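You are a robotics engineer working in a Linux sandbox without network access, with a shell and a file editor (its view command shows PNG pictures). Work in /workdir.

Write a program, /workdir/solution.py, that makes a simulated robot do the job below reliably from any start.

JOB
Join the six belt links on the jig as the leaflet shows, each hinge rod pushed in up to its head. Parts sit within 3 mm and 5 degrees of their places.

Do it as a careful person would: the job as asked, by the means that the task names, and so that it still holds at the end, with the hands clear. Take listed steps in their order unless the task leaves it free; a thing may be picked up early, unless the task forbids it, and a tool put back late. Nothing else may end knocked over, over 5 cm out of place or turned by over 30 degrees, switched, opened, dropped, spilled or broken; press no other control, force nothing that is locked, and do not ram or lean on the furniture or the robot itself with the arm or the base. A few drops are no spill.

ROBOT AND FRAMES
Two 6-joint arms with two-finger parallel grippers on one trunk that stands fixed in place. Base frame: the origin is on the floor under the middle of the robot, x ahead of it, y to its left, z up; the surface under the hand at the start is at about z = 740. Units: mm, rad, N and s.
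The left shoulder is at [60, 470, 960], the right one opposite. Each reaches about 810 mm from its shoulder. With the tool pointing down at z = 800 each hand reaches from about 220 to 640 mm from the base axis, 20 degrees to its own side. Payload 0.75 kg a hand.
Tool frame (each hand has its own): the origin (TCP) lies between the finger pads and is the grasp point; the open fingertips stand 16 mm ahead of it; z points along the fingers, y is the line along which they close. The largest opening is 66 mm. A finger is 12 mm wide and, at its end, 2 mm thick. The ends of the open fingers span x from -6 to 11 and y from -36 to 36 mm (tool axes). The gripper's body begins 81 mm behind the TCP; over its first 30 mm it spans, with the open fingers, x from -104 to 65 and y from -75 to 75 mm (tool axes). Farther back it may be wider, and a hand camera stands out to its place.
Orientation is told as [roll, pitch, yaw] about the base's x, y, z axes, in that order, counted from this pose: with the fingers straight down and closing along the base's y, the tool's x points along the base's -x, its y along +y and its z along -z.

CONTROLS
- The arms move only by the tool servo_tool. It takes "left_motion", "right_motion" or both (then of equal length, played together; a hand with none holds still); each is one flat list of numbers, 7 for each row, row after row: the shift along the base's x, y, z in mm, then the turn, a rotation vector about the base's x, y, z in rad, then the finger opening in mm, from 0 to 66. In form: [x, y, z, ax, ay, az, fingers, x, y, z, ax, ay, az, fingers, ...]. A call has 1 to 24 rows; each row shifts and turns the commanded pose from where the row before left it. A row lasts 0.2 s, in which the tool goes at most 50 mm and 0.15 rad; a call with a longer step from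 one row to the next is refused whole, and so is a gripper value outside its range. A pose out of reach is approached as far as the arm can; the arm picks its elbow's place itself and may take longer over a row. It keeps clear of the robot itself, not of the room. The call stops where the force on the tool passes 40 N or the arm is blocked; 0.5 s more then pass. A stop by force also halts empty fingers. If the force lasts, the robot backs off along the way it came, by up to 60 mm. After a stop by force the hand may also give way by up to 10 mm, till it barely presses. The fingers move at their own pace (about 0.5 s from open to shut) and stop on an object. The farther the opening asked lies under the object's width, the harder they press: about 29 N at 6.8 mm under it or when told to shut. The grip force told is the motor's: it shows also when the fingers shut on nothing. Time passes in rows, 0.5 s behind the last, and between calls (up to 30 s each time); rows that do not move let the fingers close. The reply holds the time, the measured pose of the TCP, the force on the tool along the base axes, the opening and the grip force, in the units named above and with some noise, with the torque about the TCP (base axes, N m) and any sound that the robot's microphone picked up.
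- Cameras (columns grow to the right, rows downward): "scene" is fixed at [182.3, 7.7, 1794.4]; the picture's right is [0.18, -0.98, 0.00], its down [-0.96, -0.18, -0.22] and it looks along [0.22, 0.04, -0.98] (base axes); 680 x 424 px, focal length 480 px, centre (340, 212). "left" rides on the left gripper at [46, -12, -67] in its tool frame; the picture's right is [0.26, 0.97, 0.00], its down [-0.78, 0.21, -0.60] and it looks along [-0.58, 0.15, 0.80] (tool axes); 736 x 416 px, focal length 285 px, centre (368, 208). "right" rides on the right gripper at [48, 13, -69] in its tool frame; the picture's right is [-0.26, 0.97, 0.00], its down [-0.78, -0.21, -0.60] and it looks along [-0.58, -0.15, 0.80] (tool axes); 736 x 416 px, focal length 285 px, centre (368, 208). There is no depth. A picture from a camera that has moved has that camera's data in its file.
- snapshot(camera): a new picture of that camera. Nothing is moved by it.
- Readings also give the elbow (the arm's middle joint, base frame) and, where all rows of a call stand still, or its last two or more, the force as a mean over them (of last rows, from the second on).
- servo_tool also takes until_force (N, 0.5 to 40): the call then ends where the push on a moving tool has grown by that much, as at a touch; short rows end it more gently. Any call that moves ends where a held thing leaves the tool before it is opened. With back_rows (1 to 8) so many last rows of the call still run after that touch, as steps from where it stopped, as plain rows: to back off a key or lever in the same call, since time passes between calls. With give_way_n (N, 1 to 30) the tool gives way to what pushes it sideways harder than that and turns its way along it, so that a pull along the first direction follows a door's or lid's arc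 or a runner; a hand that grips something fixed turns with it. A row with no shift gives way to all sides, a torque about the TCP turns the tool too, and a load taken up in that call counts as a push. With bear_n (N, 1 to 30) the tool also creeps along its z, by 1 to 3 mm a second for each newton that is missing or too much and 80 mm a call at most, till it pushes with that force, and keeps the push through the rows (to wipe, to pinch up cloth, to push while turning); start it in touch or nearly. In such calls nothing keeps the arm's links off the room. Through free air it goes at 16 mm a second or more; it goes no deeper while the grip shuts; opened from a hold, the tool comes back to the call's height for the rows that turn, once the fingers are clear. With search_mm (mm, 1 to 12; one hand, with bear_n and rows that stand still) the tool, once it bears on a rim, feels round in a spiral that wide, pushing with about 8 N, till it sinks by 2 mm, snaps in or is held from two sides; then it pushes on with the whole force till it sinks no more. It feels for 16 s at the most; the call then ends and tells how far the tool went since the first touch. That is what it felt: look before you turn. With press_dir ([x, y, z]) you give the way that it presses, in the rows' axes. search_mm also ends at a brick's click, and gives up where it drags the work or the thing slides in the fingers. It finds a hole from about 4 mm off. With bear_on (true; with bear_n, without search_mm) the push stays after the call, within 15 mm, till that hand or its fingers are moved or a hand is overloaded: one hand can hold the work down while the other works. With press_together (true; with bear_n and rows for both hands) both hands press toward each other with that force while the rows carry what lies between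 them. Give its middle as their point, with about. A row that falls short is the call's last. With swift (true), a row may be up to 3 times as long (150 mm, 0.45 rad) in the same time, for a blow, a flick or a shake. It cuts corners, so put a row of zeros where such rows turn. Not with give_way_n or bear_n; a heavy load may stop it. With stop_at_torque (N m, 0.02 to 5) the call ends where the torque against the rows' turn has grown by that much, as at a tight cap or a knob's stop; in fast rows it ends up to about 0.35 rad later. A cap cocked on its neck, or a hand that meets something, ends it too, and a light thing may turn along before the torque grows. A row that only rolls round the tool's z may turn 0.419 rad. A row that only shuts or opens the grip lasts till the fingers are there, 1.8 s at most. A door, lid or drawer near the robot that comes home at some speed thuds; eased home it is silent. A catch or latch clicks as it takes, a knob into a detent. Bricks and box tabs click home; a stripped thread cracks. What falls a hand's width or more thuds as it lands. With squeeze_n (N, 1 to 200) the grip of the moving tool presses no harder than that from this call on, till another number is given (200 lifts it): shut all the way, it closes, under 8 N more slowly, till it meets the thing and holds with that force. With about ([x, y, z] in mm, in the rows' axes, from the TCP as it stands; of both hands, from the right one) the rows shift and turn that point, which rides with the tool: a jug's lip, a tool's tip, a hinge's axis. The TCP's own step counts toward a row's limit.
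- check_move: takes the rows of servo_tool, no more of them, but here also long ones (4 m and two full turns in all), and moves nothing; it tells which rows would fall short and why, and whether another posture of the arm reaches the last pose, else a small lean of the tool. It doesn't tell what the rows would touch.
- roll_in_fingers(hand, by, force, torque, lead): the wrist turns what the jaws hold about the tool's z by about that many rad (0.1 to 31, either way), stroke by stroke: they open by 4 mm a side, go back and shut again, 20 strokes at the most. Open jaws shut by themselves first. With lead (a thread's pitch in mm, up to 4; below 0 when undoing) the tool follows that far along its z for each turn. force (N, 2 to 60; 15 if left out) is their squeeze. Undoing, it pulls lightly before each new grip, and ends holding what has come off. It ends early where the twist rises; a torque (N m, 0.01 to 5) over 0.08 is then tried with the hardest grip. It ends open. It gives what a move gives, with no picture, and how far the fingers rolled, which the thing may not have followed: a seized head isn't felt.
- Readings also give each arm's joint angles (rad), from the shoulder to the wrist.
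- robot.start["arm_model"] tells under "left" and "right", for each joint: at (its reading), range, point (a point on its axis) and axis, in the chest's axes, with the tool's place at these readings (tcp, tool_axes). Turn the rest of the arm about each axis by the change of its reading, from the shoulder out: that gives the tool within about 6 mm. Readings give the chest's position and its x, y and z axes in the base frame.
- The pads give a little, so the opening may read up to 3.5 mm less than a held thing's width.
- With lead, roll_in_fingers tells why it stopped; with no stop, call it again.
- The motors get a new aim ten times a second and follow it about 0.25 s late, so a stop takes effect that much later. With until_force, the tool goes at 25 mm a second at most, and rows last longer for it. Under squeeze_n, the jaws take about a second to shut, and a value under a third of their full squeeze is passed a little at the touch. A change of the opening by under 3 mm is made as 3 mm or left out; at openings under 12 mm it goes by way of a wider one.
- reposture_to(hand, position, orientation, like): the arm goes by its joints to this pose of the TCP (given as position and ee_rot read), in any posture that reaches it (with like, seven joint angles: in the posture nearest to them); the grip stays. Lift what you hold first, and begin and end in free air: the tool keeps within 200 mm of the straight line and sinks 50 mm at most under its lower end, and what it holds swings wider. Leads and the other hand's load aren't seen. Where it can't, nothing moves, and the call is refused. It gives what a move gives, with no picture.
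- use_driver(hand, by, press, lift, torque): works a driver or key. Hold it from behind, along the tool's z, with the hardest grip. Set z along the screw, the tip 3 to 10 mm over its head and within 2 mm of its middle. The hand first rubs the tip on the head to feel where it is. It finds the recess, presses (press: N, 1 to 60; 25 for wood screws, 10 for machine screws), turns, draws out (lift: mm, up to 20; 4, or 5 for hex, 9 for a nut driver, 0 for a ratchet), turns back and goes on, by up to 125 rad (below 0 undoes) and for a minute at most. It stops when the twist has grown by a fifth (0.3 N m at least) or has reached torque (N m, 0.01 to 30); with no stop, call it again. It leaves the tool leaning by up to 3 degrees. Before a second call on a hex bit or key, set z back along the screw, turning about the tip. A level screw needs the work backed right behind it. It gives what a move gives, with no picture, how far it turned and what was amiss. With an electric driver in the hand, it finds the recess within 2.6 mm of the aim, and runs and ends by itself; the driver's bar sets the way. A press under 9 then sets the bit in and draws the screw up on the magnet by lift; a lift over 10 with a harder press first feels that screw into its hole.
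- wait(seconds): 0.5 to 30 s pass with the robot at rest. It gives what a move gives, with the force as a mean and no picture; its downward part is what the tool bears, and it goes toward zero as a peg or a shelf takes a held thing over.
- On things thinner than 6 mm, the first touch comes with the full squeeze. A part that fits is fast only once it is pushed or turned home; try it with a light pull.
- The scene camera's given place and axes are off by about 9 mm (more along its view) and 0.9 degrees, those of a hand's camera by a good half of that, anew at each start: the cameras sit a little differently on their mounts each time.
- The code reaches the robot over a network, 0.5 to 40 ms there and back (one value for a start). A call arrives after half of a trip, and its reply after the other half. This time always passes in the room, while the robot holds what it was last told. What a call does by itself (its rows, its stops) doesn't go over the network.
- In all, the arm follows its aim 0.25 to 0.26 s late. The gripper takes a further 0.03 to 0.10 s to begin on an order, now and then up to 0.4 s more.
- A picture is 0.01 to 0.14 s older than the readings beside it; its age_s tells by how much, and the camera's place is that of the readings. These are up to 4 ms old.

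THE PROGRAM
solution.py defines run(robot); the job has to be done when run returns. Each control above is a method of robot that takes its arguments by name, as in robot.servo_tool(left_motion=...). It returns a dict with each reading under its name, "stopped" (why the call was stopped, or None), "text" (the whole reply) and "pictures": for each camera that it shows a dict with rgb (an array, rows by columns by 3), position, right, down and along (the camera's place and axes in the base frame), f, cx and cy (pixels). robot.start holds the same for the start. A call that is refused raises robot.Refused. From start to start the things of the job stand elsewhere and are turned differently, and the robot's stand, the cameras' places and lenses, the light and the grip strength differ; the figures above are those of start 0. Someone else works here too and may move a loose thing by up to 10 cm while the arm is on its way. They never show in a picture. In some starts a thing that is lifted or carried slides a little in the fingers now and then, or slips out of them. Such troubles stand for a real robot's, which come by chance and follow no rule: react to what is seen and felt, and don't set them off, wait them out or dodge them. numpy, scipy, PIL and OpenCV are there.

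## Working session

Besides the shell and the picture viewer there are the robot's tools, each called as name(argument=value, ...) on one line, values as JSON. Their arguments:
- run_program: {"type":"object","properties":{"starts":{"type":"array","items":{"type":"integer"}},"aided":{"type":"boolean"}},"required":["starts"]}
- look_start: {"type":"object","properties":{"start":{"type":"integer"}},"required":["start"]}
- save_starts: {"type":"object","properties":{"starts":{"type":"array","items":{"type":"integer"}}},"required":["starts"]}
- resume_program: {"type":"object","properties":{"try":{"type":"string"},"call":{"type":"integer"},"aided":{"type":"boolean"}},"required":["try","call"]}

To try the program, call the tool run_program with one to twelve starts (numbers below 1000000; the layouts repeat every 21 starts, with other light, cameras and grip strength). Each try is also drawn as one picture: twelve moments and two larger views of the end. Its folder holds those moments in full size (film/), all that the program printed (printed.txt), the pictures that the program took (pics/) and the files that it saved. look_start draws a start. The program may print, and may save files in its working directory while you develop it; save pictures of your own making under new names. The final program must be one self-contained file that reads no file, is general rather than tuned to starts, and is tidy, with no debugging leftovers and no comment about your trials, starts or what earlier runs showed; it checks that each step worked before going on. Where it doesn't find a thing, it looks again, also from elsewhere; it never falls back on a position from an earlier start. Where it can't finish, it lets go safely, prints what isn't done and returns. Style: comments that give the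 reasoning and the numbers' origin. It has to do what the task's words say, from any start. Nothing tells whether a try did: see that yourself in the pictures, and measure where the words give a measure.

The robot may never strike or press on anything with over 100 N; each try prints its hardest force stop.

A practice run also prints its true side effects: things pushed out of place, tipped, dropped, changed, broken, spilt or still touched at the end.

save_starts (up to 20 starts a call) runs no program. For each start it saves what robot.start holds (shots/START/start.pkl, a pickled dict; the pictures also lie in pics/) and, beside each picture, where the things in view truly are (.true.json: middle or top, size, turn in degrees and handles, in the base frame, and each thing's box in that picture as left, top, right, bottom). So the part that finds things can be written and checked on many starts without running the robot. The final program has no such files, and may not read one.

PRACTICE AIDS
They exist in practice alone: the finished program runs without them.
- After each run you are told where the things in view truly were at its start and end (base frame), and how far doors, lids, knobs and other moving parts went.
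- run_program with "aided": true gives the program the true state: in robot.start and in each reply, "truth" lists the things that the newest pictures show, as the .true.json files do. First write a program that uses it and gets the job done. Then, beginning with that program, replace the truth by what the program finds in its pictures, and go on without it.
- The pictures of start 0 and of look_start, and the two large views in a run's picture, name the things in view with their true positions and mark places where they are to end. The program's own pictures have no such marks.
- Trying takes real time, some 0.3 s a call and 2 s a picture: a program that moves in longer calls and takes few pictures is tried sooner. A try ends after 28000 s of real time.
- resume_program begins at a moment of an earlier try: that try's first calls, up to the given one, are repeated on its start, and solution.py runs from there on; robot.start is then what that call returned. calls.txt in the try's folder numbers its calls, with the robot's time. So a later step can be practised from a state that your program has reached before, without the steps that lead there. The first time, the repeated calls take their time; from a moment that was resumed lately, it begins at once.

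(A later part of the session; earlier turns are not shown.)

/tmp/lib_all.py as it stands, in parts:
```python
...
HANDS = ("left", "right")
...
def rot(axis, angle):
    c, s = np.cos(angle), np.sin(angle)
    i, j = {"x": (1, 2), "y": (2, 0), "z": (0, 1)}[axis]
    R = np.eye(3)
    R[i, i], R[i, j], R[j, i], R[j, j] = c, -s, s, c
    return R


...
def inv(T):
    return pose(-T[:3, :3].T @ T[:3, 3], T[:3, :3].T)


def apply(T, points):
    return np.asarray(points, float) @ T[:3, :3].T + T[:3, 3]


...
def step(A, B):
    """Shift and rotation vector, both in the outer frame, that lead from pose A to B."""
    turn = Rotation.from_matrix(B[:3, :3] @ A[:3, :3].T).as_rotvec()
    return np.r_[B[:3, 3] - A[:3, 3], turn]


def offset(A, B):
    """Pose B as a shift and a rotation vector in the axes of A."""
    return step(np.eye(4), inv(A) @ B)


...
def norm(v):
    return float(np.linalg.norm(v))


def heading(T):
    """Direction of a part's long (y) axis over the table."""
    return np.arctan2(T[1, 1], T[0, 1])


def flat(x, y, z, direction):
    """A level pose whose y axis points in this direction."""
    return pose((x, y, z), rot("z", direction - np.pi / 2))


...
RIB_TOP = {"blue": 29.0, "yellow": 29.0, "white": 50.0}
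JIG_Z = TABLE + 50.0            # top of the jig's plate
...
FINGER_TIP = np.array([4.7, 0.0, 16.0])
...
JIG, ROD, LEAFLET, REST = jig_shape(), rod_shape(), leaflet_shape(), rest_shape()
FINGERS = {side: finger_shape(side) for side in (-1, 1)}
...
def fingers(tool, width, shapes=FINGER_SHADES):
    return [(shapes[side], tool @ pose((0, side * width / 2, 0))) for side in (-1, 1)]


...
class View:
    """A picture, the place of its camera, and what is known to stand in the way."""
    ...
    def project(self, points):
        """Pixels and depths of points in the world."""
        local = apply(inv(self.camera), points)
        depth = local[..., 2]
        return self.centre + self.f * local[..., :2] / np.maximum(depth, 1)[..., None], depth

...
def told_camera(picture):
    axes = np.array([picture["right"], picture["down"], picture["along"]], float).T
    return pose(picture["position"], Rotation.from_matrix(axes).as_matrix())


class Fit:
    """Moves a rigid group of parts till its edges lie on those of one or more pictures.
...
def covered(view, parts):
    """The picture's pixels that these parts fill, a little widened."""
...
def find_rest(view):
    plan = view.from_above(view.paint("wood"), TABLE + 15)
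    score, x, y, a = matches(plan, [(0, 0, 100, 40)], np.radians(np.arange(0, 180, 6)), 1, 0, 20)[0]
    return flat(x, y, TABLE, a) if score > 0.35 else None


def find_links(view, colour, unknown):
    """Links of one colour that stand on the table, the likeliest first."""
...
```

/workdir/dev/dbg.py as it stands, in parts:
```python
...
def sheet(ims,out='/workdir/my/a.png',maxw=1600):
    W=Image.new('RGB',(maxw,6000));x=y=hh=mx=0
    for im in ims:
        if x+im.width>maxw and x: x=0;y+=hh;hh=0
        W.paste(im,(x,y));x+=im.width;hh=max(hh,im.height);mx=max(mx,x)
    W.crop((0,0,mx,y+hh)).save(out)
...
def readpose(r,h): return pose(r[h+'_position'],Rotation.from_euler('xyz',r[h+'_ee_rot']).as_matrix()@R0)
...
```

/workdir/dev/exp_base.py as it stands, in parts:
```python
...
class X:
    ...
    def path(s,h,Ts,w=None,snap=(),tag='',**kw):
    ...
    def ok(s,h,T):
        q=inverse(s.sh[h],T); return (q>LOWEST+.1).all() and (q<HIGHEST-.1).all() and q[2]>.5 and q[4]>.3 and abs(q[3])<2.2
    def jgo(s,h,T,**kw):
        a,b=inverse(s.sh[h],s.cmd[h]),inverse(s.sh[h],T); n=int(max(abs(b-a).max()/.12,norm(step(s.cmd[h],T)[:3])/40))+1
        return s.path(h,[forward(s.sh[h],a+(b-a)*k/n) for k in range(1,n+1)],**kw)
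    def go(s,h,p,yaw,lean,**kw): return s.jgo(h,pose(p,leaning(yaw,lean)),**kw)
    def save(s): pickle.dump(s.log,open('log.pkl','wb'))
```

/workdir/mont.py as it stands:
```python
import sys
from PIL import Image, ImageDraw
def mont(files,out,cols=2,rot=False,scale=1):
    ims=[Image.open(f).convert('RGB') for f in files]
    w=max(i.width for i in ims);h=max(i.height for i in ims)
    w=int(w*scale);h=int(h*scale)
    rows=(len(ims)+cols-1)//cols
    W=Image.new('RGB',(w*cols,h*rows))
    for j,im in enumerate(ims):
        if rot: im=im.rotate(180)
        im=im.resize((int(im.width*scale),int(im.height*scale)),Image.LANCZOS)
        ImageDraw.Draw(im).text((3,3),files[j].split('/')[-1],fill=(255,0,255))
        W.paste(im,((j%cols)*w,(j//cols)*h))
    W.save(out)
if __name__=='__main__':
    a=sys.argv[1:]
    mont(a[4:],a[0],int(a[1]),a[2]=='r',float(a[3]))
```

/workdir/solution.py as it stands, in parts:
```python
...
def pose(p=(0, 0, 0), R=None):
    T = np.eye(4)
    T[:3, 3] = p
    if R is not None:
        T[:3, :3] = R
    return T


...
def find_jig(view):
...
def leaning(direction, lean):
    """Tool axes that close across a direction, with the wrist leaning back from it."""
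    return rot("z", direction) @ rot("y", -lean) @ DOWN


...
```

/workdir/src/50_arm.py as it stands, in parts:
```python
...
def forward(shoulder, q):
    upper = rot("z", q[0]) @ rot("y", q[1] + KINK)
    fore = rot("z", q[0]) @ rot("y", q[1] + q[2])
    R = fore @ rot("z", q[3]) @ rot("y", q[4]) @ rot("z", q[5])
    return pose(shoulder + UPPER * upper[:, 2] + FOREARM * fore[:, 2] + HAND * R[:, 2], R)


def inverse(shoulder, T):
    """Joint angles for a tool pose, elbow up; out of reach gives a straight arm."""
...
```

run_program(starts=[3], aided=true)

```text
start 3: the program ran to its end; ended at 462 s after 385 calls; force stops 0; side effects: none; picture: runs/008_start3/film.png
truly, at the start (base frame, mm): blue belt link middle [614.0, 142.0, 754.0], turned -156.0 degrees; white flight link middle [374.0, 187.0, 765.0], turned 94.0 degrees; blue belt link middle [351.0, 50.0, 754.0], turned -133.0 degrees; yellow marker link middle [338.0, 289.0, 754.0], turned 93.0 degrees; white flight link middle [524.0, 330.0, 765.0], turned -167.0 degrees; blue belt link middle [632.0, 263.0, 754.0], turned -174.0 degrees; hinge rod middle [402.0, -270.0, 769.0], turned -69.0 degrees; hinge rod middle [416.0, -308.0, 769.0], turned -69.0 degrees; hinge rod middle [430.0, -345.0, 769.0], turned -69.0 degrees; hinge rod middle [444.0, -383.0, 769.0], turned -69.0 degrees; hinge rod middle [458.0, -420.0, 769.0], turned -69.0 degrees; notched rod rest middle [439.0, -342.0, 755.0], turned -69.0 degrees
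truly, at the end (base frame, mm): blue belt link middle [614.0, 142.0, 754.0], turned -156.0 degrees; white flight link middle [374.0, 187.0, 765.0], turned 94.0 degrees; blue belt link middle [351.0, 50.0, 754.0], turned -133.0 degrees; yellow marker link middle [338.0, 289.0, 754.0], turned 93.0 degrees; white flight link middle [524.0, 330.0, 765.0], turned -167.0 degrees; blue belt link middle [632.0, 263.0, 754.0], turned -174.0 degrees; hinge rod middle [402.0, -270.0, 769.0], turned -69.0 degrees; hinge rod middle [416.0, -308.0, 769.0], turned -69.0 degrees; hinge rod middle [430.0, -345.0, 769.0], turned -69.0 degrees; hinge rod middle [444.0, -383.0, 769.0], turned -69.0 degrees; hinge rod middle [458.0, -420.0, 769.0], turned -69.0 degrees; notched rod rest middle [439.0, -342.0, 755.0], turned -69.0 degrees; leaflet middle [814.0, 54.0, 873.0], turned -96.0 degrees
```

```bash
cd /workdir; cat runs/008_start3/printed.txt; cat > dev/t.py <<'E'
import sys; sys.path.insert(0,'dev')
from dbg import *
np.set_printoptions(precision=1)
L=pickle.load(open('runs/008_start3/log.pkl','rb')); sh=np.array([60,-470,960.])
for name in ('rod','link'):
  for mode in ('c1','c3','c6','j1','j3','d'):
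    for ph in 'awb':
        rs=[r for r in L if r.get('tag')==f'{name} {mode} {ph}'][1:]
        lag=np.array([inverse(sh,r['cmd']['right'])-inverse(sh,readpose(r,'right')) for r in rs])*1e3
        o=(-80,0,50) if name=='rod' else (0,0,20)
        e=np.array([apply(readpose(r,'right'),o)-apply(r['cmd']['right'],o) for r in rs])
        print(name,mode,ph,'lag',lag.mean(0),'sd',lag.std(0),'err',e.mean(0),'sd',e.std(0))
E
python dev/t.py;  python mont.py my/a.png 3 r 0.72 $(ls runs/008_start3/pics/*left.png | tail -7)
```

```text
rod c1 a lag [ -1.6  10.9 -21.9  17.2  -1.7 -11. ] sd [1.  2.3 4.  1.3 2.7 2.3] err [-1.5 -5.3  0.8] sd [0.7 0.8 0.6]
rod c1 w lag [ -1.3   9.9 -19.2  14.4  -1.9  -9.1] sd [1.1 2.4 4.  2.  2.9 3.3] err [-1.4 -4.8  0.7] sd [0.6 0.8 0.5]
rod c1 b lag [ -5.9   9.7 -20.4  15.3  -0.2 -10.5] sd [1.1 1.9 3.1 1.2 2.  2.3] err [-3.3 -2.6  0.4] sd [0.6 0.7 0.6]
rod c3 a lag [ -5.2  11.1 -19.1  14.   -2.9  -8.6] sd [0.9 2.4 3.7 0.9 2.5 1.4] err [-2.9 -3.1  1.4] sd [0.3 1.  0.5]
rod c3 w lag [ -5.2  10.7 -18.   13.6  -2.8  -8.3] sd [0.8 2.1 3.1 0.8 2.  1.1] err [-2.8 -2.8  1.5] sd [0.3 0.8 0.4]
rod c3 b lag [ -6.1  10.3 -18.5  14.6  -0.8  -9.1] sd [1.5 1.9 2.8 1.  2.3 1.6] err [-3.2 -2.   1.3] sd [0.7 0.5 0.4]
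rod c6 a lag [ -4.9   9.3 -16.2  13.8  -2.5  -7.6] sd [1.  1.2 1.7 1.2 1.6 2.1] err [-2.5 -2.5  1.4] sd [0.5 0.6 0.4]
rod c6 w lag [ -4.7   9.  -15.3  13.3  -2.4  -6.8] sd [1.1 1.3 1.6 1.3 1.3 2.4] err [-2.3 -2.2  1.5] sd [0.5 0.5 0.3]
rod c6 b lag [ -4.   10.1 -17.4  13.7  -0.5  -6.5] sd [1.2 1.4 2.7 1.4 1.8 2. ] err [-2.2 -2.5  1.4] sd [0.6 0.6 0.3]
rod j1 a lag [ -1.5  11.5 -19.   14.6   7.2  -4.6] sd [1.9 2.7 3.6 4.8 2.4 4.5] err [-1.  -1.9  2.2] sd [0.6 0.5 0.7]
rod j1 w lag [ -1.4  10.2 -16.7  12.9   4.8  -3.2] sd [1.9 2.9 3.9 4.2 2.6 3.7] err [-0.9 -2.   1.9] sd [0.7 0.5 0.8]
rod j1 b lag [ -1.8   9.6 -18.3  13.5   6.4  -3.9] sd [1.5 2.7 3.4 3.2 2.9 3.3] err [-1.2 -1.9  1.1] sd [0.4 0.5 0.7]
rod j3 a lag [ -3.5  10.4 -17.7  13.8   5.4  -4. ] sd [1.2 2.  1.9 1.7 2.3 3. ] err [-1.8 -1.2  1.8] sd [0.4 0.6 0.7]
rod j3 w lag [ -3.2  10.  -16.9  13.1   4.9  -3.5] sd [1.2 2.2 2.6 2.3 2.3 3. ] err [-1.7 -1.2  1.7] sd [0.4 0.6 0.8]
rod j3 b lag [ -2.7  11.4 -20.   13.8   5.7  -5. ] sd [0.6 1.7 2.3 2.2 2.1 3.1] err [-1.8 -2.   1.6] sd [0.3 0.6 0.6]
rod d a lag [ -0.1  -3.  -13.9   8.2   4.   -1.7] sd [0.5 2.9 3.  4.3 3.  4.7] err [-1.2 -2.8 -5.5] sd [0.4 0.8 1.4]
rod d w lag [ -0.1  -2.9 -13.6   7.9   3.3  -1.5] sd [0.5 2.8 3.3 4.4 3.2 4.5] err [-1.2 -2.9 -5.5] sd [0.3 0.8 1.3]
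rod d b lag [ -2.1  10.6 -20.9   9.5   5.3  -3. ] sd [1.3 1.7 3.9 3.1 2.5 2.8] err [-2.3 -2.5  0. ] sd [0.6 0.8 1.3]
link c1 a lag [ -1.9   9.5 -12.    6.   -1.5   0.5] sd [2.3 3.4 5.5 1.3 2.8 2.2] err [-1.6 -1.8  1.8] sd [1.3 1.1 2.3]
link c1 w lag [ -1.9   9.  -13.4   7.5   0.   -0. ] sd [2.3 3.2 4.3 1.1 2.2 2.1] err [-1.6 -1.9  1.2] sd [1.2 1.  2. ]
link c1 b lag [ -1.9  13.4 -12.    7.2  -1.1   0.7] sd [2.3 3.5 6.3 2.1 2.6 3.5] err [-1.2 -1.5  4.4] sd [1.2 1.1 1. ]
link c3 a lag [ -2.2   8.2 -11.1   6.4  -1.4   0.8] sd [1.5 3.5 3.2 1.4 1.8 1.9] err [-1.6 -1.6  1.4] sd [0.6 0.9 2.4]
link c3 w lag [ -2.3   8.2 -12.3   7.3   0.    0.5] sd [1.3 3.5 2.6 0.9 1.8 1.3] err [-1.6 -1.6  1.1] sd [0.6 0.9 2.3]
link c3 b lag [ -2.3  12.9 -10.8   6.8  -1.5   1.1] sd [1.4 2.8 4.  1.3 2.6 1.6] err [-1.2 -1.1  4.4] sd [0.7 0.6 0.8]
link c6 a lag [ -1.3   8.8 -11.    7.   -0.7   0.2] sd [2.  2.3 3.4 1.6 2.9 2.1] err [-1.  -1.8  1.9] sd [0.7 1.1 1.1]
link c6 w lag [ -1.2   8.7 -12.6   7.2   0.7   0.3] sd [2.1 2.1 2.8 1.4 2.5 1.7] err [-1.1 -2.   1.4] sd [0.8 1.  1.1]
link c6 b lag [ -1.3  12.2 -11.1   7.1  -1.    0.2] sd [1.8 1.6 2.4 0.8 2.4 1.8] err [-0.8 -1.6  3.9] sd [0.8 0.9 1.1]
link j1 a lag [ -0.7  11.8 -16.1   5.6   6.1  -1.4] sd [2.  4.1 6.2 4.4 3.2 5.9] err [-1.2 -1.5  2.1] sd [1.1 1.2 1.5]
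link j1 w lag [ -0.9  10.8 -17.1   7.5   6.9  -2.4] sd [2.1 3.8 6.4 3.9 3.4 5.5] err [-1.2 -1.7  1.4] sd [1.  1.1 1.4]
link j1 b lag [ -0.7  13.3 -16.9   7.    5.1  -1.5] sd [2.  3.4 5.3 4.1 2.7 5.7] err [-1.2 -1.8  2.8] sd [0.9 0.9 0.7]
link j3 a lag [  0.3  13.9 -17.7   4.1   6.2  -0.6] sd [2.1 1.8 3.7 4.7 3.1 3.9] err [-1.1 -2.   2.7] sd [0.9 1.1 0.9]
link j3 w lag [  0.3  13.1 -18.4   5.6   6.3  -1.5] sd [1.9 1.7 4.  4.2 3.4 3.3] err [-1.1 -2.3  2.1] sd [0.8 1.2 0.9]
link j3 b lag [  0.2  15.4 -18.8   5.1   5.8  -1.2] sd [1.9 2.4 5.1 3.4 3.9 4.3] err [-1.2 -2.3  3.3] sd [0.9 1.  0.2]
link d a lag [ -0.1   0.3 -31.2   6.8  10.9  -1.8] sd [1.6 2.8 5.  2.4 3.7 4.1] err [-3.9 -5.2 -9.8] sd [1.1 0.5 2.1]
link d w lag [ -0.3   0.4 -31.2   7.6  11.   -3.1] sd [1.5 3.1 5.  1.9 3.7 3.5] err [-3.8 -5.1 -9.7] sd [1.1 0.6 2. ]
link d b lag [  0.1  10.3 -26.5   5.3  10.1  -1.4] sd [1.3 2.7 5.  3.2 4.1 4.3] err [-2.6 -3.5 -2.3] sd [1.  0.6 2.2]
```

View /workdir/my/a.png

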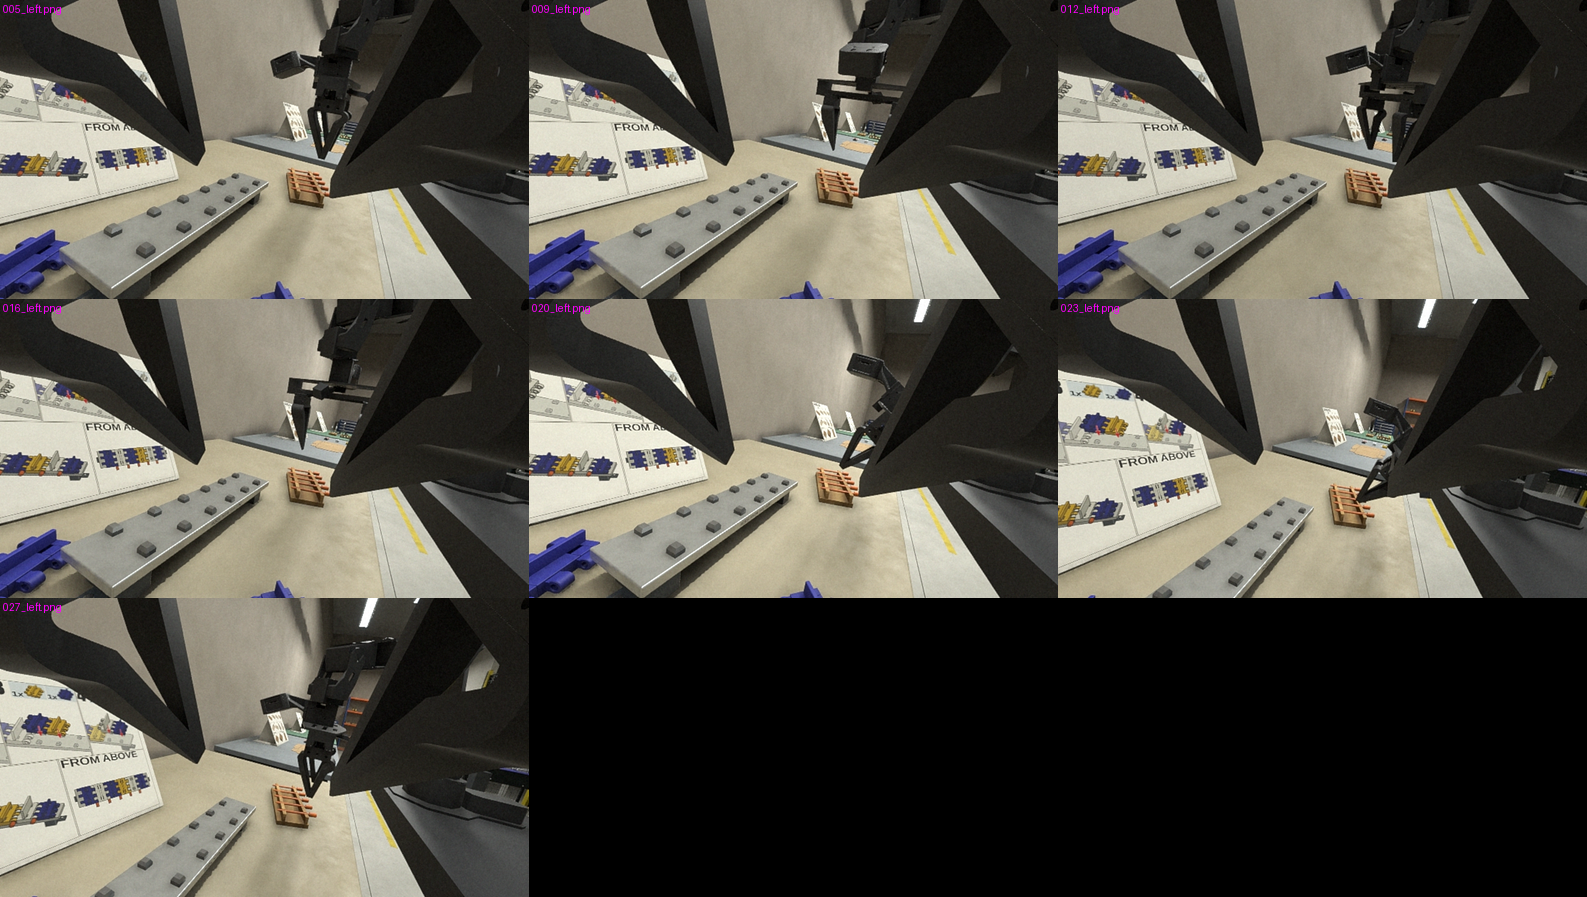

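```bash
cd /workdir; cat > dev/t.py <<'E'
import sys; sys.path.insert(0,'dev')
from dbg import *
L=[r for r in pickle.load(open('runs/008_start3/log.pkl','rb')) if r.get('tag')=='o']
ims=[]
for k,ax,off in ((0,0,0),(6,0,0),(1,1,-0),(3,1,0)):
    r=L[k]; v=View(r['pictures']['left']); T=readpose(r,'right')
    a=np.arange(-170,170,.4); z=np.arange(-300,40,.4); P=np.zeros((len(z),len(a),3)); P[...,ax]=a[None]; P[...,2]=z[:,None]
    uv=v.project(apply(T,P))[0].astype('f4'); im=cv2.remap(v.rgb,uv[...,0],uv[...,1],cv2.INTER_CUBIC)
    im=Image.fromarray((255*(np.clip(im,0,255)/255)**.6).astype('u1')); d=ImageDraw.Draw(im)
    for g in range(-160,170,20):
        for h in range(-300,40,20): d.ellipse([(g+170)*2.5-1,(h+300)*2.5-1,(g+170)*2.5+1,(h+300)*2.5+1],fill='red' if g and h else 'yellow')
        d.text(((g+170)*2.5,2),str(g),fill='cyan')
    for h in range(-280,40,20): d.text((2,(h+300)*2.5),str(h),fill='cyan')
    ims.append(im); print(apply(inv(T),v.camera[:3,3]))
sheet(ims,maxw=1750)
E
python dev/t.py
```

```text
[ 30.68 337.86 -43.29]
[   0.98  342.1  -110.4 ]
[-338.41   34.01  -42.95]
[337.53 -31.12 -54.62]
```

View /workdir/my/a.png

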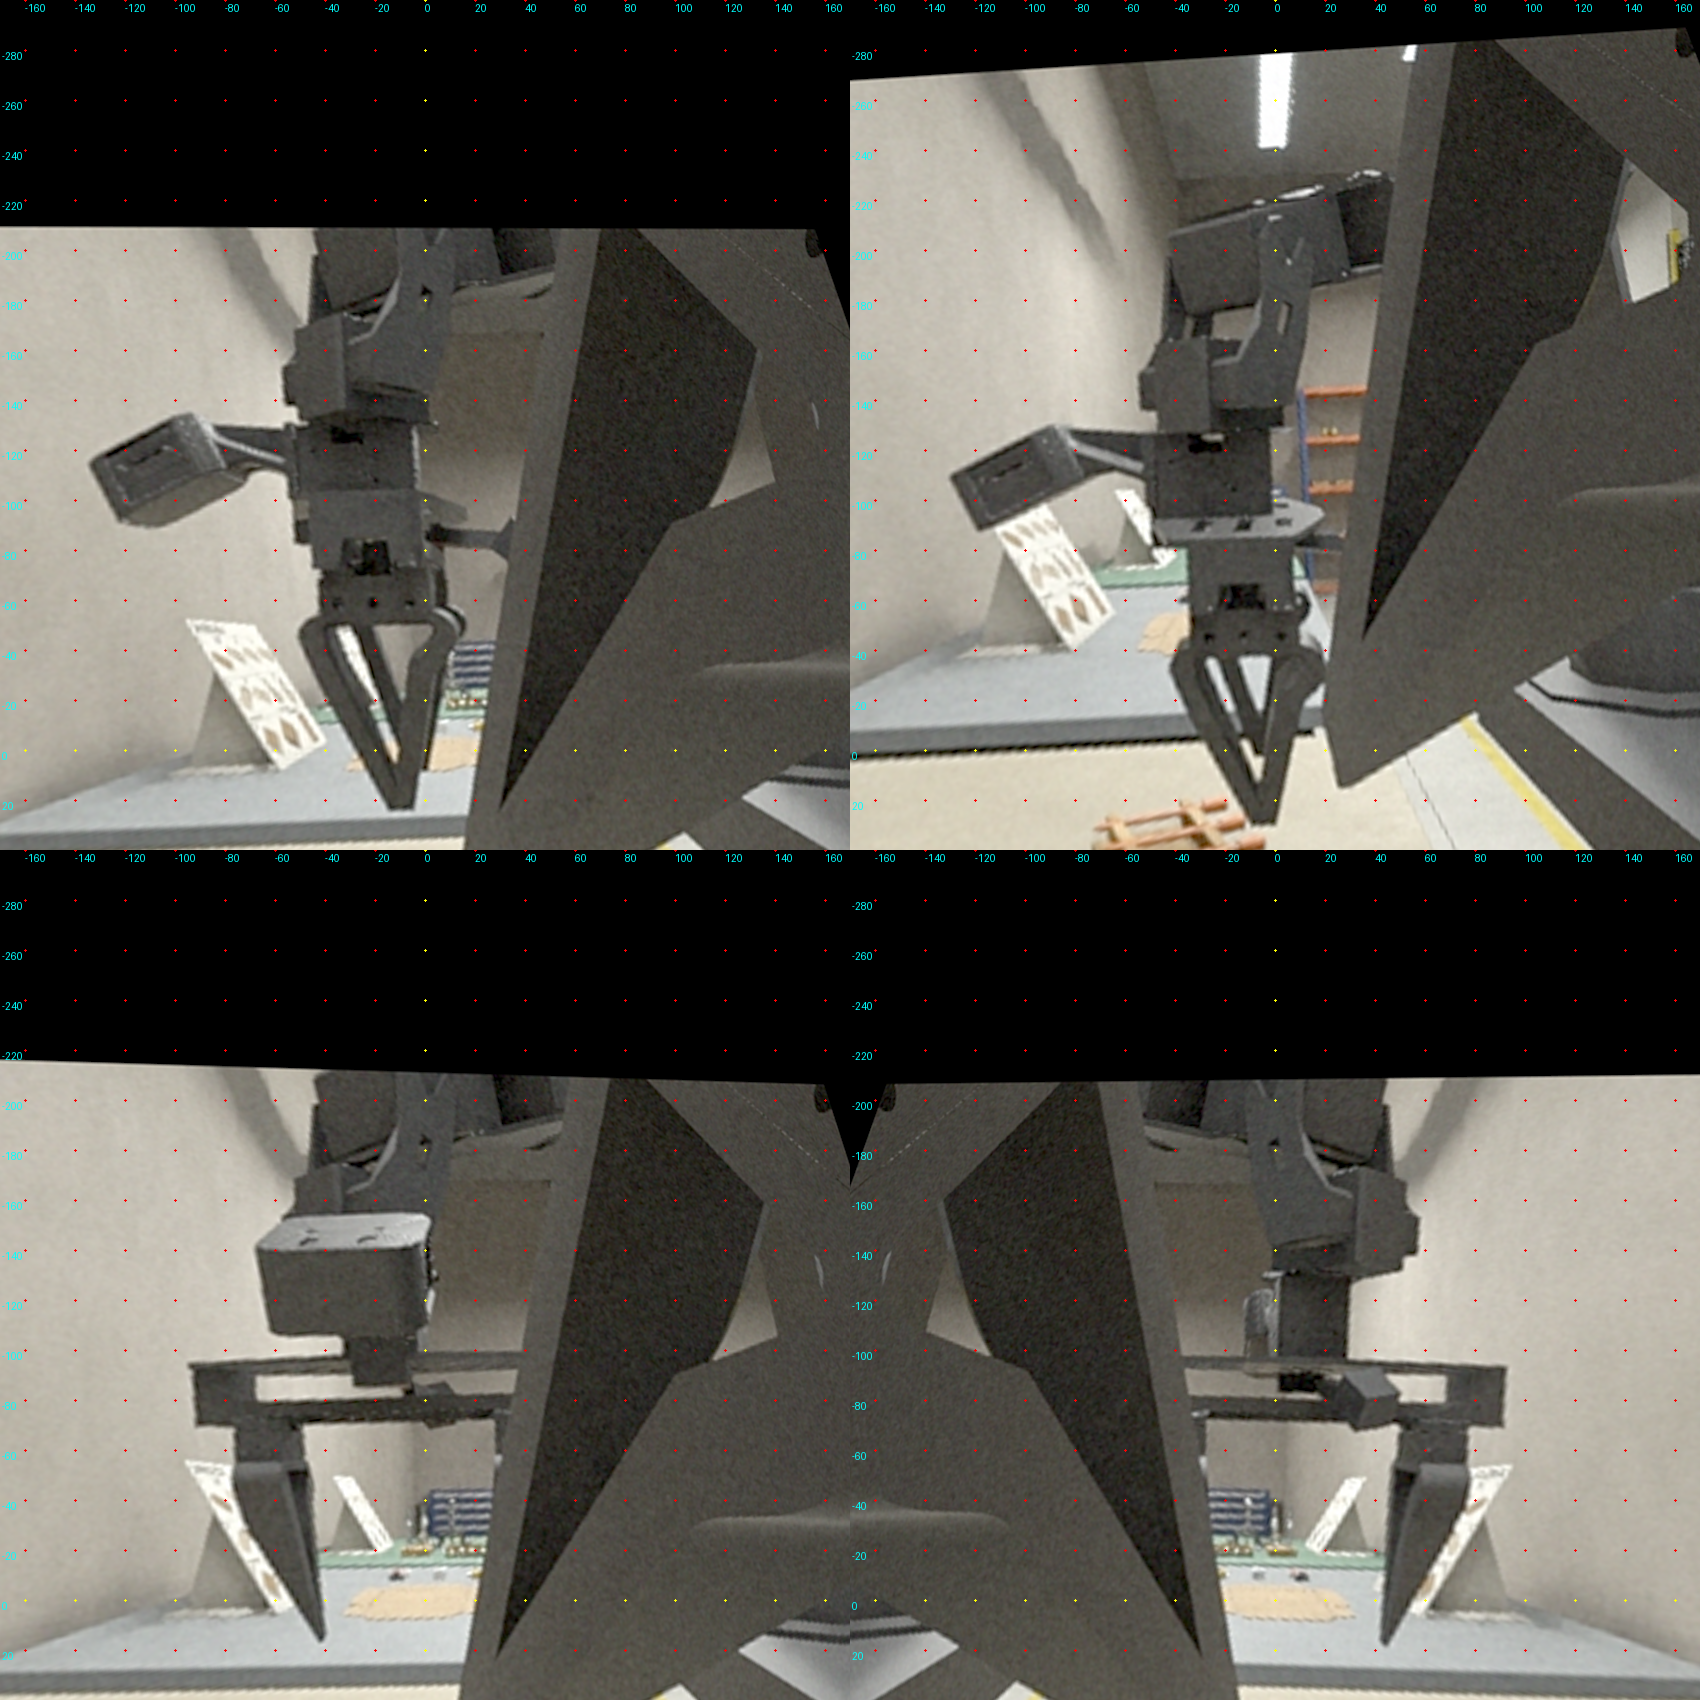

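```bash
cd /workdir; cat > dev/exp3.py <<'E'
def run(robot):
    x=X(robot); rng=np.random.default_rng(1)
    for h,s in (('left',1),('right',-1)):
        x.go(h,[400,s*470,1000],0,0,snap=[h],tag='cal'); x.go(h,[160,s*740,1000],s*1.2,0)
    r=x.path('left',[x.cmd['left']],snap=['scene'],tag='scene')
    jig=find_jig(View(r['pictures']['scene'])); c=jig[:3,3]
    for h,s in (('left',1),('right',-1)):
        x.go(h,[400,s*470,1000],0,0)
        poses=[]
        for _ in range(4000):
            d=rng.uniform(-1.9,1.9); lean=rng.uniform(0,.8); z=rng.uniform(890,950)
            tgt=c+(0,s*rng.uniform(0,150),0); back=(z-790)*np.tan(lean+.2)+rng.uniform(-20,60)
            p=np.r_[tgt[:2]-back*np.array([np.cos(d),np.sin(d)]),z]; T=pose(p,leaning(d,lean))
            pts=apply(T,[(0,0,0),(-104,0,-100),(0,75,-80),(0,-75,-80),(0,0,-200),(60,0,-80)])
            if x.ok(h,T) and (pts[:,0]-.5*(pts[:,2]-790)).max()<c[0]+30 and p[0]>230: poses.append((d,T))
        poses.sort(key=lambda t:t[0]); ds=np.array([d for d,_ in poses])
        for d in np.linspace(ds[0],ds[-1],12):
            x.jgo(h,poses[np.argmin(abs(ds-d))][1],snap=[h],tag='v'+h)
        x.go(h,[400,s*470,1000],0,0); x.go(h,[160,s*740,1000],s*1.2,0)
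    x.save()
E
cat src/*.py dev/exp_base.py dev/exp3.py > solution.py
```

```text
(no output)
```

run_program(starts=[1,4,11,14], aided=true)

```text
start 1: the program ran to its end; ended at 109 s after 89 calls; force stops 0; side effects: none; picture: runs/009_start1/film.png
truly, at the start (base frame, mm): blue belt link middle [520.0, 430.0, 754.0], turned 131.0 degrees; white flight link middle [559.0, 37.0, 765.0], turned -114.0 degrees; blue belt link middle [559.0, -65.0, 754.0], turned -94.0 degrees; yellow marker link middle [334.0, 396.0, 754.0], turned 43.0 degrees; white flight link middle [397.0, -15.0, 765.0], turned 159.0 degrees; blue belt link middle [523.0, 211.0, 754.0], turned -78.0 degrees; hinge rod middle [425.0, -278.0, 769.0], turned -122.0 degrees; hinge rod middle [404.0, -312.0, 769.0], turned -122.0 degrees; hinge rod middle [383.0, -346.0, 769.0], turned -122.0 degrees; hinge rod middle [362.0, -380.0, 769.0], turned -122.0 degrees; hinge rod middle [341.0, -414.0, 769.0], turned -122.0 degrees; notched rod rest middle [391.0, -351.0, 755.0], turned -122.0 degrees
truly, at the end (base frame, mm): blue belt link middle [520.0, 430.0, 754.0], turned 131.0 degrees; white flight link middle [559.0, 37.0, 765.0], turned -114.0 degrees; blue belt link middle [559.0, -65.0, 754.0], turned -94.0 degrees; yellow marker link middle [334.0, 396.0, 754.0], turned 43.0 degrees; white flight link middle [397.0, -15.0, 765.0], turned 159.0 degrees; blue belt link middle [523.0, 211.0, 754.0], turned -78.0 degrees; hinge rod middle [425.0, -278.0, 769.0], turned -122.0 degrees; hinge rod middle [404.0, -312.0, 769.0], turned -122.0 degrees; hinge rod middle [383.0, -346.0, 769.0], turned -122.0 degrees; hinge rod middle [362.0, -380.0,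 769.0], turned -122.0 degrees; hinge rod middle [341.0, -414.0, 769.0], turned -122.0 degrees

start 4: the program ran to its end; ended at 114 s after 90 calls; force stops 0; side effects: none; picture: runs/009_start4/film.png
truly, at the start (base frame, mm): blue belt link middle [288.0, 126.0, 754.0], turned 173.0 degrees; white flight link middle [397.0, 556.0, 765.0], turned -107.0 degrees; blue belt link middle [449.0, 346.0, 754.0], turned -43.0 degrees; yellow marker link middle [280.0, 392.0, 754.0], turned -34.0 degrees; white flight link middle [534.0, 150.0, 765.0], turned 161.0 degrees; blue belt link middle [590.0, 341.0, 754.0], turned -107.0 degrees; hinge rod middle [318.0, -109.0, 769.0], turned -56.0 degrees; hinge rod middle [341.0, -142.0, 769.0], turned -56.0 degrees; hinge rod middle [364.0, -175.0, 769.0], turned -56.0 degrees; hinge rod middle [386.0, -208.0, 769.0], turned -56.0 degrees; hinge rod middle [409.0, -241.0, 769.0], turned -56.0 degrees; notched rod rest middle [372.0, -170.0, 755.0], turned -56.0 degrees; leaflet middle [701.0, 36.0, 873.0], turned -89.0 degrees
truly, at the end (base frame, mm): blue belt link middle [288.0, 126.0, 754.0], turned 173.0 degrees; white flight link middle [397.0, 556.0, 765.0], turned -107.0 degrees; blue belt link middle [449.0, 346.0, 754.0], turned -43.0 degrees; yellow marker link middle [280.0, 392.0, 754.0], turned -34.0 degrees; white flight link middle [534.0, 150.0, 765.0], turned 161.0 degrees; blue belt link middle [590.0, 341.0, 754.0], turned -107.0 degrees; hinge rod middle [318.0, -109.0, 769.0], turned -56.0 degrees; hinge rod middle [341.0, -142.0, 769.0], turned -56.0 degrees; hinge rod middle [364.0, -175.0, 769.0], turned -56.0 degrees; hinge rod middle [386.0, -208.0, 769.0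], turned -56.0 degrees; hinge rod middle [409.0, -241.0, 769.0], turned -56.0 degrees

start 11: the program ran to its end; ended at 112 s after 89 calls; force stops 0; side effects: none; picture: runs/009_start11/film.png
truly, at the start (base frame, mm): blue belt link middle [300.0, 372.0, 754.0], turned -149.0 degrees; white flight link middle [595.0, 487.0, 765.0], turned 173.0 degrees; blue belt link middle [520.0, 370.0, 754.0], turned 106.0 degrees; yellow marker link middle [299.0, 581.0, 754.0], turned -168.0 degrees; white flight link middle [309.0, 2.0, 765.0], turned -85.0 degrees; blue belt link middle [517.0, 95.0, 754.0], turned -81.0 degrees; hinge rod middle [342.0, -85.0, 769.0], turned -86.0 degrees; hinge rod middle [346.0, -125.0, 769.0], turned -86.0 degrees; hinge rod middle [349.0, -165.0, 769.0], turned -86.0 degrees; hinge rod middle [352.0, -205.0, 769.0], turned -86.0 degrees; hinge rod middle [355.0, -245.0, 769.0], turned -86.0 degrees; notched rod rest middle [358.0, -164.0, 755.0], turned -86.0 degrees; leaflet middle [709.0, -45.0, 873.0], turned -96.0 degrees
truly, at the end (base frame, mm): blue belt link middle [300.0, 372.0, 754.0], turned -149.0 degrees; white flight link middle [595.0, 487.0, 765.0], turned 173.0 degrees; blue belt link middle [520.0, 370.0, 754.0], turned 106.0 degrees; yellow marker link middle [299.0, 581.0, 754.0], turned -168.0 degrees; white flight link middle [309.0, 2.0, 765.0], turned -85.0 degrees; blue belt link middle [517.0, 95.0, 754.0], turned -81.0 degrees; hinge rod middle [342.0, -85.0, 769.0], turned -86.0 degrees; hinge rod middle [346.0, -125.0, 769.0], turned -86.0 degrees; hinge rod middle [349.0, -165.0, 769.0], turned -86.0 degrees; hinge rod middle [352.0, -205.0, 769.0], turned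 -86.0 degrees; hinge rod middle [355.0, -245.0, 769.0], turned -86.0 degrees

start 14: the program ran to its end; ended at 105 s after 89 calls; force stops 0; side effects: none; picture: runs/009_start14/film.png
truly, at the start (base frame, mm): blue belt link middle [299.0, 583.0, 754.0], turned 125.0 degrees; white flight link middle [311.0, 368.0, 765.0], turned 93.0 degrees; blue belt link middle [419.0, 507.0, 754.0], turned 69.0 degrees; yellow marker link middle [531.0, 305.0, 754.0], turned 160.0 degrees; white flight link middle [373.0, 132.0, 765.0], turned 2.0 degrees; blue belt link middle [677.0, 542.0, 754.0], turned -142.0 degrees; hinge rod middle [492.0, -147.0, 769.0], turned -101.0 degrees; hinge rod middle [484.0, -187.0, 769.0], turned -101.0 degrees; hinge rod middle [476.0, -226.0, 769.0], turned -101.0 degrees; hinge rod middle [469.0, -265.0, 769.0], turned -101.0 degrees; hinge rod middle [461.0, -305.0, 769.0], turned -101.0 degrees; notched rod rest middle [486.0, -228.0, 755.0], turned -101.0 degrees; leaflet middle [740.0, 117.0, 873.0], turned -92.0 degrees
truly, at the end (base frame, mm): blue belt link middle [299.0, 583.0, 754.0], turned 125.0 degrees; white flight link middle [311.0, 368.0, 765.0], turned 93.0 degrees; blue belt link middle [419.0, 507.0, 754.0], turned 69.0 degrees; yellow marker link middle [531.0, 305.0, 754.0], turned 160.0 degrees; white flight link middle [373.0, 132.0, 765.0], turned 2.0 degrees; blue belt link middle [677.0, 542.0, 754.0], turned -142.0 degrees; hinge rod middle [492.0, -147.0, 769.0], turned -101.0 degrees; hinge rod middle [484.0, -187.0, 769.0], turned -101.0 degrees; hinge rod middle [476.0, -226.0, 769.0], turned -101.0 degrees; hinge rod middle [469.0, -265.0, 769.0], turned -101.0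 degrees; hinge rod middle [461.0, -305.0, 769.0], turned -101.0 degrees
```

```bash
cd /workdir; cat > dev/t.py <<'E'
import sys; sys.path.insert(0,'dev')
from dbg import *
np.set_printoptions(precision=1)
SH={'left':np.array([60,470,960.]),'right':np.array([60,-470,960.])}
D=[]
for i in (1,4,11,14):
    L=pickle.load(open(f'runs/009_start{i}/log.pkl','rb'))
    sr=[r for r in L if r.get('tag')=='scene'][0]; sv=View(sr['pictures']['scene']); jig=find_jig(sv)
    # true jig place from the links near it
    unk=covered(sv,[(JIG,jig)]); A=[];B=[]
    for c in RIB_TOP:
        for s,fs,T in find_links(sv,c,unk):
            if fs>.55: A.append(T[:2,3]); B.append(min((t['centre'][:2] for t in sr['truth'] if t['name'].startswith(c)),key=lambda p:norm(T[:2,3]-p)))
    for t in sr['truth']:
        if t['name'].startswith('notch'): A.append(apply(find_rest(sv),(0,0,0))[:2]); B.append(t['centre'][:2])
    M=np.linalg.lstsq(np.c_[A,np.ones(len(A))],np.array(B),rcond=None)[0]; p=np.r_[jig[:2,3],1]@M
    print(i,'scene shift',p-jig[:2,3],'affine %',(M[:2]-np.eye(2)).ravel()*100); jig=flat(*p,JIG_Z,0)
    for h in HANDS:
        r=[r for r in L if r.get('tag')=='cal' and h in r['pictures']][0]; pic=r['pictures'][h]
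        v=View(pic,inv(readpose(r,h))@told_camera(pic)); piv=pose(FINGER_TIP,v.camera[:3,:3])
        f=Fit([v],fingers(np.eye(4),66,FINGERS),piv,(3,3,8,.007,.007,.007),search=2); mount=inv(f.move)@v.camera
        E=[]
        for r in L:
            if r.get('tag')=='v'+h:
                rd=readpose(r,h); v=View(r['pictures'][h],rd@mount,fingers(rd,66))
                f=Fit([v],[(JIG,jig)],rd,(10,10,10,.05,.05,.05),search=4); true=inv(f.move)@rd
                if f.score>.6: D.append((i,h,rd,true)); E.append(np.r_[f.score,heading(rd@pose(R=rot('z',np.pi/2))),step(rd,true)*(1,1,1,1e3,1e3,1e3),offset(rd,true)[3:]*1e3])
                else: print('   fail',f.score,f.count)
        E=np.array(E); print(h,len(E)); print(E[::3])
pickle.dump(D,open('my/tvr.pkl','wb'))
E
time python dev/t.py
```

```text
1 scene shift [ 31.4 -13.8] affine % [ 0.5  0.6 -0.8 -0.3]
left 12
[[  0.8  -1.9   0.4   3.    6.3  54.4  38.2  17.1  48.8  38.6 -29. ]
 [  0.8  -0.9   3.9   5.1   4.2  39.4  15.2  23.6 -16.6  39.7 -22.2]
 [  0.8   0.1   9.6   3.7  11.6  -1.4 -42.8  29.8 -14.4 -42.1 -27.2]
 [  0.8   1.2   5.8   7.1   9.6  50.   29.5  43.7 -49.9 -34.1 -40.3]]
right 12
[[  0.8  -1.9  -0.5  -4.2  10.  -59.2  -6.8  54.9 -33.7 -54.2 -49.9]
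 [  0.9  -0.8   2.8  -3.6  12.2 -62.9 -16.3  20.9  11.  -58.  -34.2]
 [  0.9   0.2   7.2  -2.8   7.4 -67.  -27.3  58.1  44.1 -15.9 -80. ]
 [  0.9   1.2  -2.9   3.   -0.2 -41.3   2.4  98.4 -31.4  42.3 -92.8]]
4 scene shift [-24.2  30.9] affine % [-0.1 -0.4  0.6  0.5]
left 12
[[  0.6  -1.9  -0.4  -0.9   1.8  39.7   7.5  -7.6  20.9  35.4   2.2]
 [  0.8  -0.9  -0.8  -1.3   1.7  24.  -14.6 -21.7 -13.8   9.8  31.2]
 [  0.8   0.1  -0.3  -4.1   7.1   9.9 -39.2 -24.   12.3 -40.3  20.8]
 [  0.7   1.2  -0.6   0.    8.3  21.5 -31.8  -3.4  21.1 -32.2   0.6]]
right 12
[[  0.8  -1.9   1.3  -8.    6.4 -10.1  34.8 -13.8  31.3 -20.2  10.7]
 [  0.8  -0.8   1.8  -3.6   6.6 -50.5  26.2 -22.   55.9 -19.6  14.4]
 [  0.7   0.2   6.1  -5.5   6.2 -20.   -7.7 -17.7  27.3  -3.8   3.6]
 [  0.8   1.2   4.4  -3.8   4.5 -18.9  54.6  -2.7 -43.5  37.    9.4]]
11 scene shift [40.5 12.2] affine % [1.8 0.3 0.7 1.1]
left 12
[[  0.8  -1.9  -0.2  -3.4   7.8 -40.1  -4.3  37.9 -24.  -37.9 -32.5]
 [  0.9  -0.9   1.8   2.2   8.8 -34.7 -16.5  42.1 -23.4 -37.6 -35.8]
 [  0.9   0.2  -5.4  -2.3   6.1 -52.8  19.5  24.6  34.6  27.8 -42.5]
 [  0.8   1.2  -3.4  -2.    7.9 -48.   17.4  24.9  -1.   51.  -24.9]]
right 12
[[  0.8  -1.9  -2.5  -7.6   9.2 -13.5 -12.  -42.9  -8.2  -9.7  44.8]
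 [  0.7  -0.8   5.9  -5.5   7.4 -24.4  29.2 -50.5  41.7   2.3  47.5]
 [  0.7   0.2  10.2  -6.4   8.1  -5.6  30.7 -58.   21.4  32.3  53.2]
 [  0.7   1.2   2.7   1.3   2.9   5.4  57.3 -32.3 -36.5  13.8  53.2]]
14 scene shift [  4.9 -25.6] affine % [-0.2 -0.1  0.5 -0.9]
left 12
[[  0.8  -1.9  -0.2   0.5   7.3  -1.4   6.2 -42.2  14.1  -2.   40.3]
 [  0.9  -0.9   0.4   0.7   4.4   4.6  -9.8 -38.4   8.1  -1.9  39. ]
 [  0.9   0.2  -1.    2.9   4.9  25.9   3.6 -27.1   0.6  -0.5  37.7]
 [  0.8   1.2   1.4   2.2   7.6   3.1  35.8 -36.1 -20.7  10.3  45.4]]
right 12
[[  0.8  -0.6   0.2  -0.5   5.6  -6.    1.6   0.2   5.5  -2.   -2. ]
 [  0.8   0.1   0.3  -0.    5.   -3.9  -7.1  -1.7   4.7  -6.7  -1.2]
 [  0.9   0.8  -0.    1.9   2.9  -0.9  -0.5   2.5   0.3   0.3  -2.6]
 [  0.8   1.4  -0.8   1.6   6.2  -4.9  14.5   7.3 -15.5   6.8  -0. ]]
real	0m37.827s
user	0m36.952s
sys	0m0.497s
```

```bash
cd /workdir; cat > dev/t.py <<'E'
import sys; sys.path.insert(0,'dev')
from dbg import *
np.set_printoptions(precision=1)
SH={'left':np.array([60,470,960.]),'right':np.array([60,-470,960.])}
D=pickle.load(open('my/tvr.pkl','rb'))
W=np.array([1,1,1,200,200,200.])
def feats(h,rd,kind):
    q=inverse(SH[h],rd); T=forward(SH[h],q)
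    J=np.array([step(T,forward(SH[h],q+d))/1e-5 for d in np.eye(6)*1e-5]).T
    R=T[:3,:3]; Z=np.zeros((3,3)); cols=[J*.03,np.r_[np.eye(3),Z]*5]
    if 't' in kind: cols+= [np.r_[R,Z]*3,np.r_[Z,R]*.01]
    if 's' in kind:
        # gravity-like moments: horizontal lever of the tool about each joint
        g=J[2]/500; cols+=[J*g*.03]
    if 'l' in kind: cols+=[J*(q-[0,.5,1.4,0,1,0])*.02]
    if 'h' in kind: cols+=[J*np.sin(q)*.02,J*np.cos(q)*.02]
    return np.hstack(cols)
for i in (1,4,11,14):
  for h in HANDS:
    S=[d for d in D if d[0]==i and d[1]==h]; y=np.array([step(d[2],d[3]) for d in S])
    out=f'{i} {h[0]} raw {np.sqrt((y**2).mean(0))*(1,1,1,1e3,1e3,1e3)}'
    for kind in ('','t','ts','tl','th'):
        F=np.array([feats(h,d[2],kind) for d in S]); res=[]
        for k in range(len(S)):
            A=(np.delete(F,k,0)*W[:,None]).reshape(-1,F.shape[2]); b=(np.delete(y,k,0)*W).ravel()
            w=np.linalg.solve(A.T@A+np.eye(A.shape[1])*.3,A.T@b); res.append(y[k]-F[k]@w)
        res=np.array(res); out+=f' |{kind} {np.sqrt((res[:,:3]**2).mean()):.1f} {1e3*np.sqrt((res[:,3:]**2).mean()):.1f}'
        if kind=='t': ww=w[:6]*30
    print(out,ww)
E
time python dev/t.py
```

```text
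1 l raw [ 6.   5.8  8.1 36.  32.5 32.1] | 1.7 8.0 |t 1.5 8.0 |ts 1.6 8.6 |tl 1.5 8.5 |th 1.7 8.5 [-12.9 -13.8   8.   28.3  49.1 -42.6]
1 r raw [ 4.7  3.2  7.6 60.3 28.  64.7] | 1.1 5.0 |t 1.1 5.2 |ts 1.0 5.5 |tl 1.1 5.5 |th 1.2 5.4 [ 16.6  -4.8   0.  -48.8  43.  -36.8]
4 l raw [ 2.1  2.   5.1 27.8 20.4 14.7] | 1.3 7.3 |t 1.4 7.8 |ts 1.4 8.0 |tl 1.4 7.5 |th 1.2 7.5 [-9.4 -6.3 11.3 36.   4.9 -8.2]
4 r raw [ 3.1  5.5  6.3 24.1 26.  14.1] | 2.1 11.1 |t 2.2 12.1 |ts 2.3 12.1 |tl 2.4 12.1 |th 2.4 11.4 [ 0.2 -8.8 -1.2 -2.9 43.5  7.1]
11 l raw [ 3.1  2.6  7.1 47.7 14.1 30.7] | 1.1 4.8 |t 1.0 4.8 |ts 1.0 4.5 |tl 1.0 4.5 |th 1.0 4.5 [  4.7 -11.5  -0.  -38.3 -19.7 -12. ]
11 r raw [ 6.6  5.4  7.1 15.3 32.8 49.7] | 2.0 10.0 |t 1.5 8.4 |ts 1.6 8.7 |tl 1.6 9.1 |th 1.7 8.7 [-10.1 -12.5   3.5   7.5  41.   33.9]
14 l raw [ 0.9  2.2  6.1 10.7 18.2 37.1] | 1.3 6.9 |t 1.3 7.3 |ts 1.4 7.7 |tl 1.3 6.1 |th 1.5 7.2 [  0.4 -11.7  11.4  -4.8   4.1  38.4]
14 r raw [ 0.7  1.4  5.4  4.9 10.5  3.4] | 0.9 4.6 |t 0.8 3.4 |ts 0.7 3.4 |tl 0.7 3.4 |th 0.7 3.4 [ 0.6 -1.7 -1.1 -1.2 12.9 -0.4]
real	0m0.922s
user	0m0.983s
sys	0m0.038s
```

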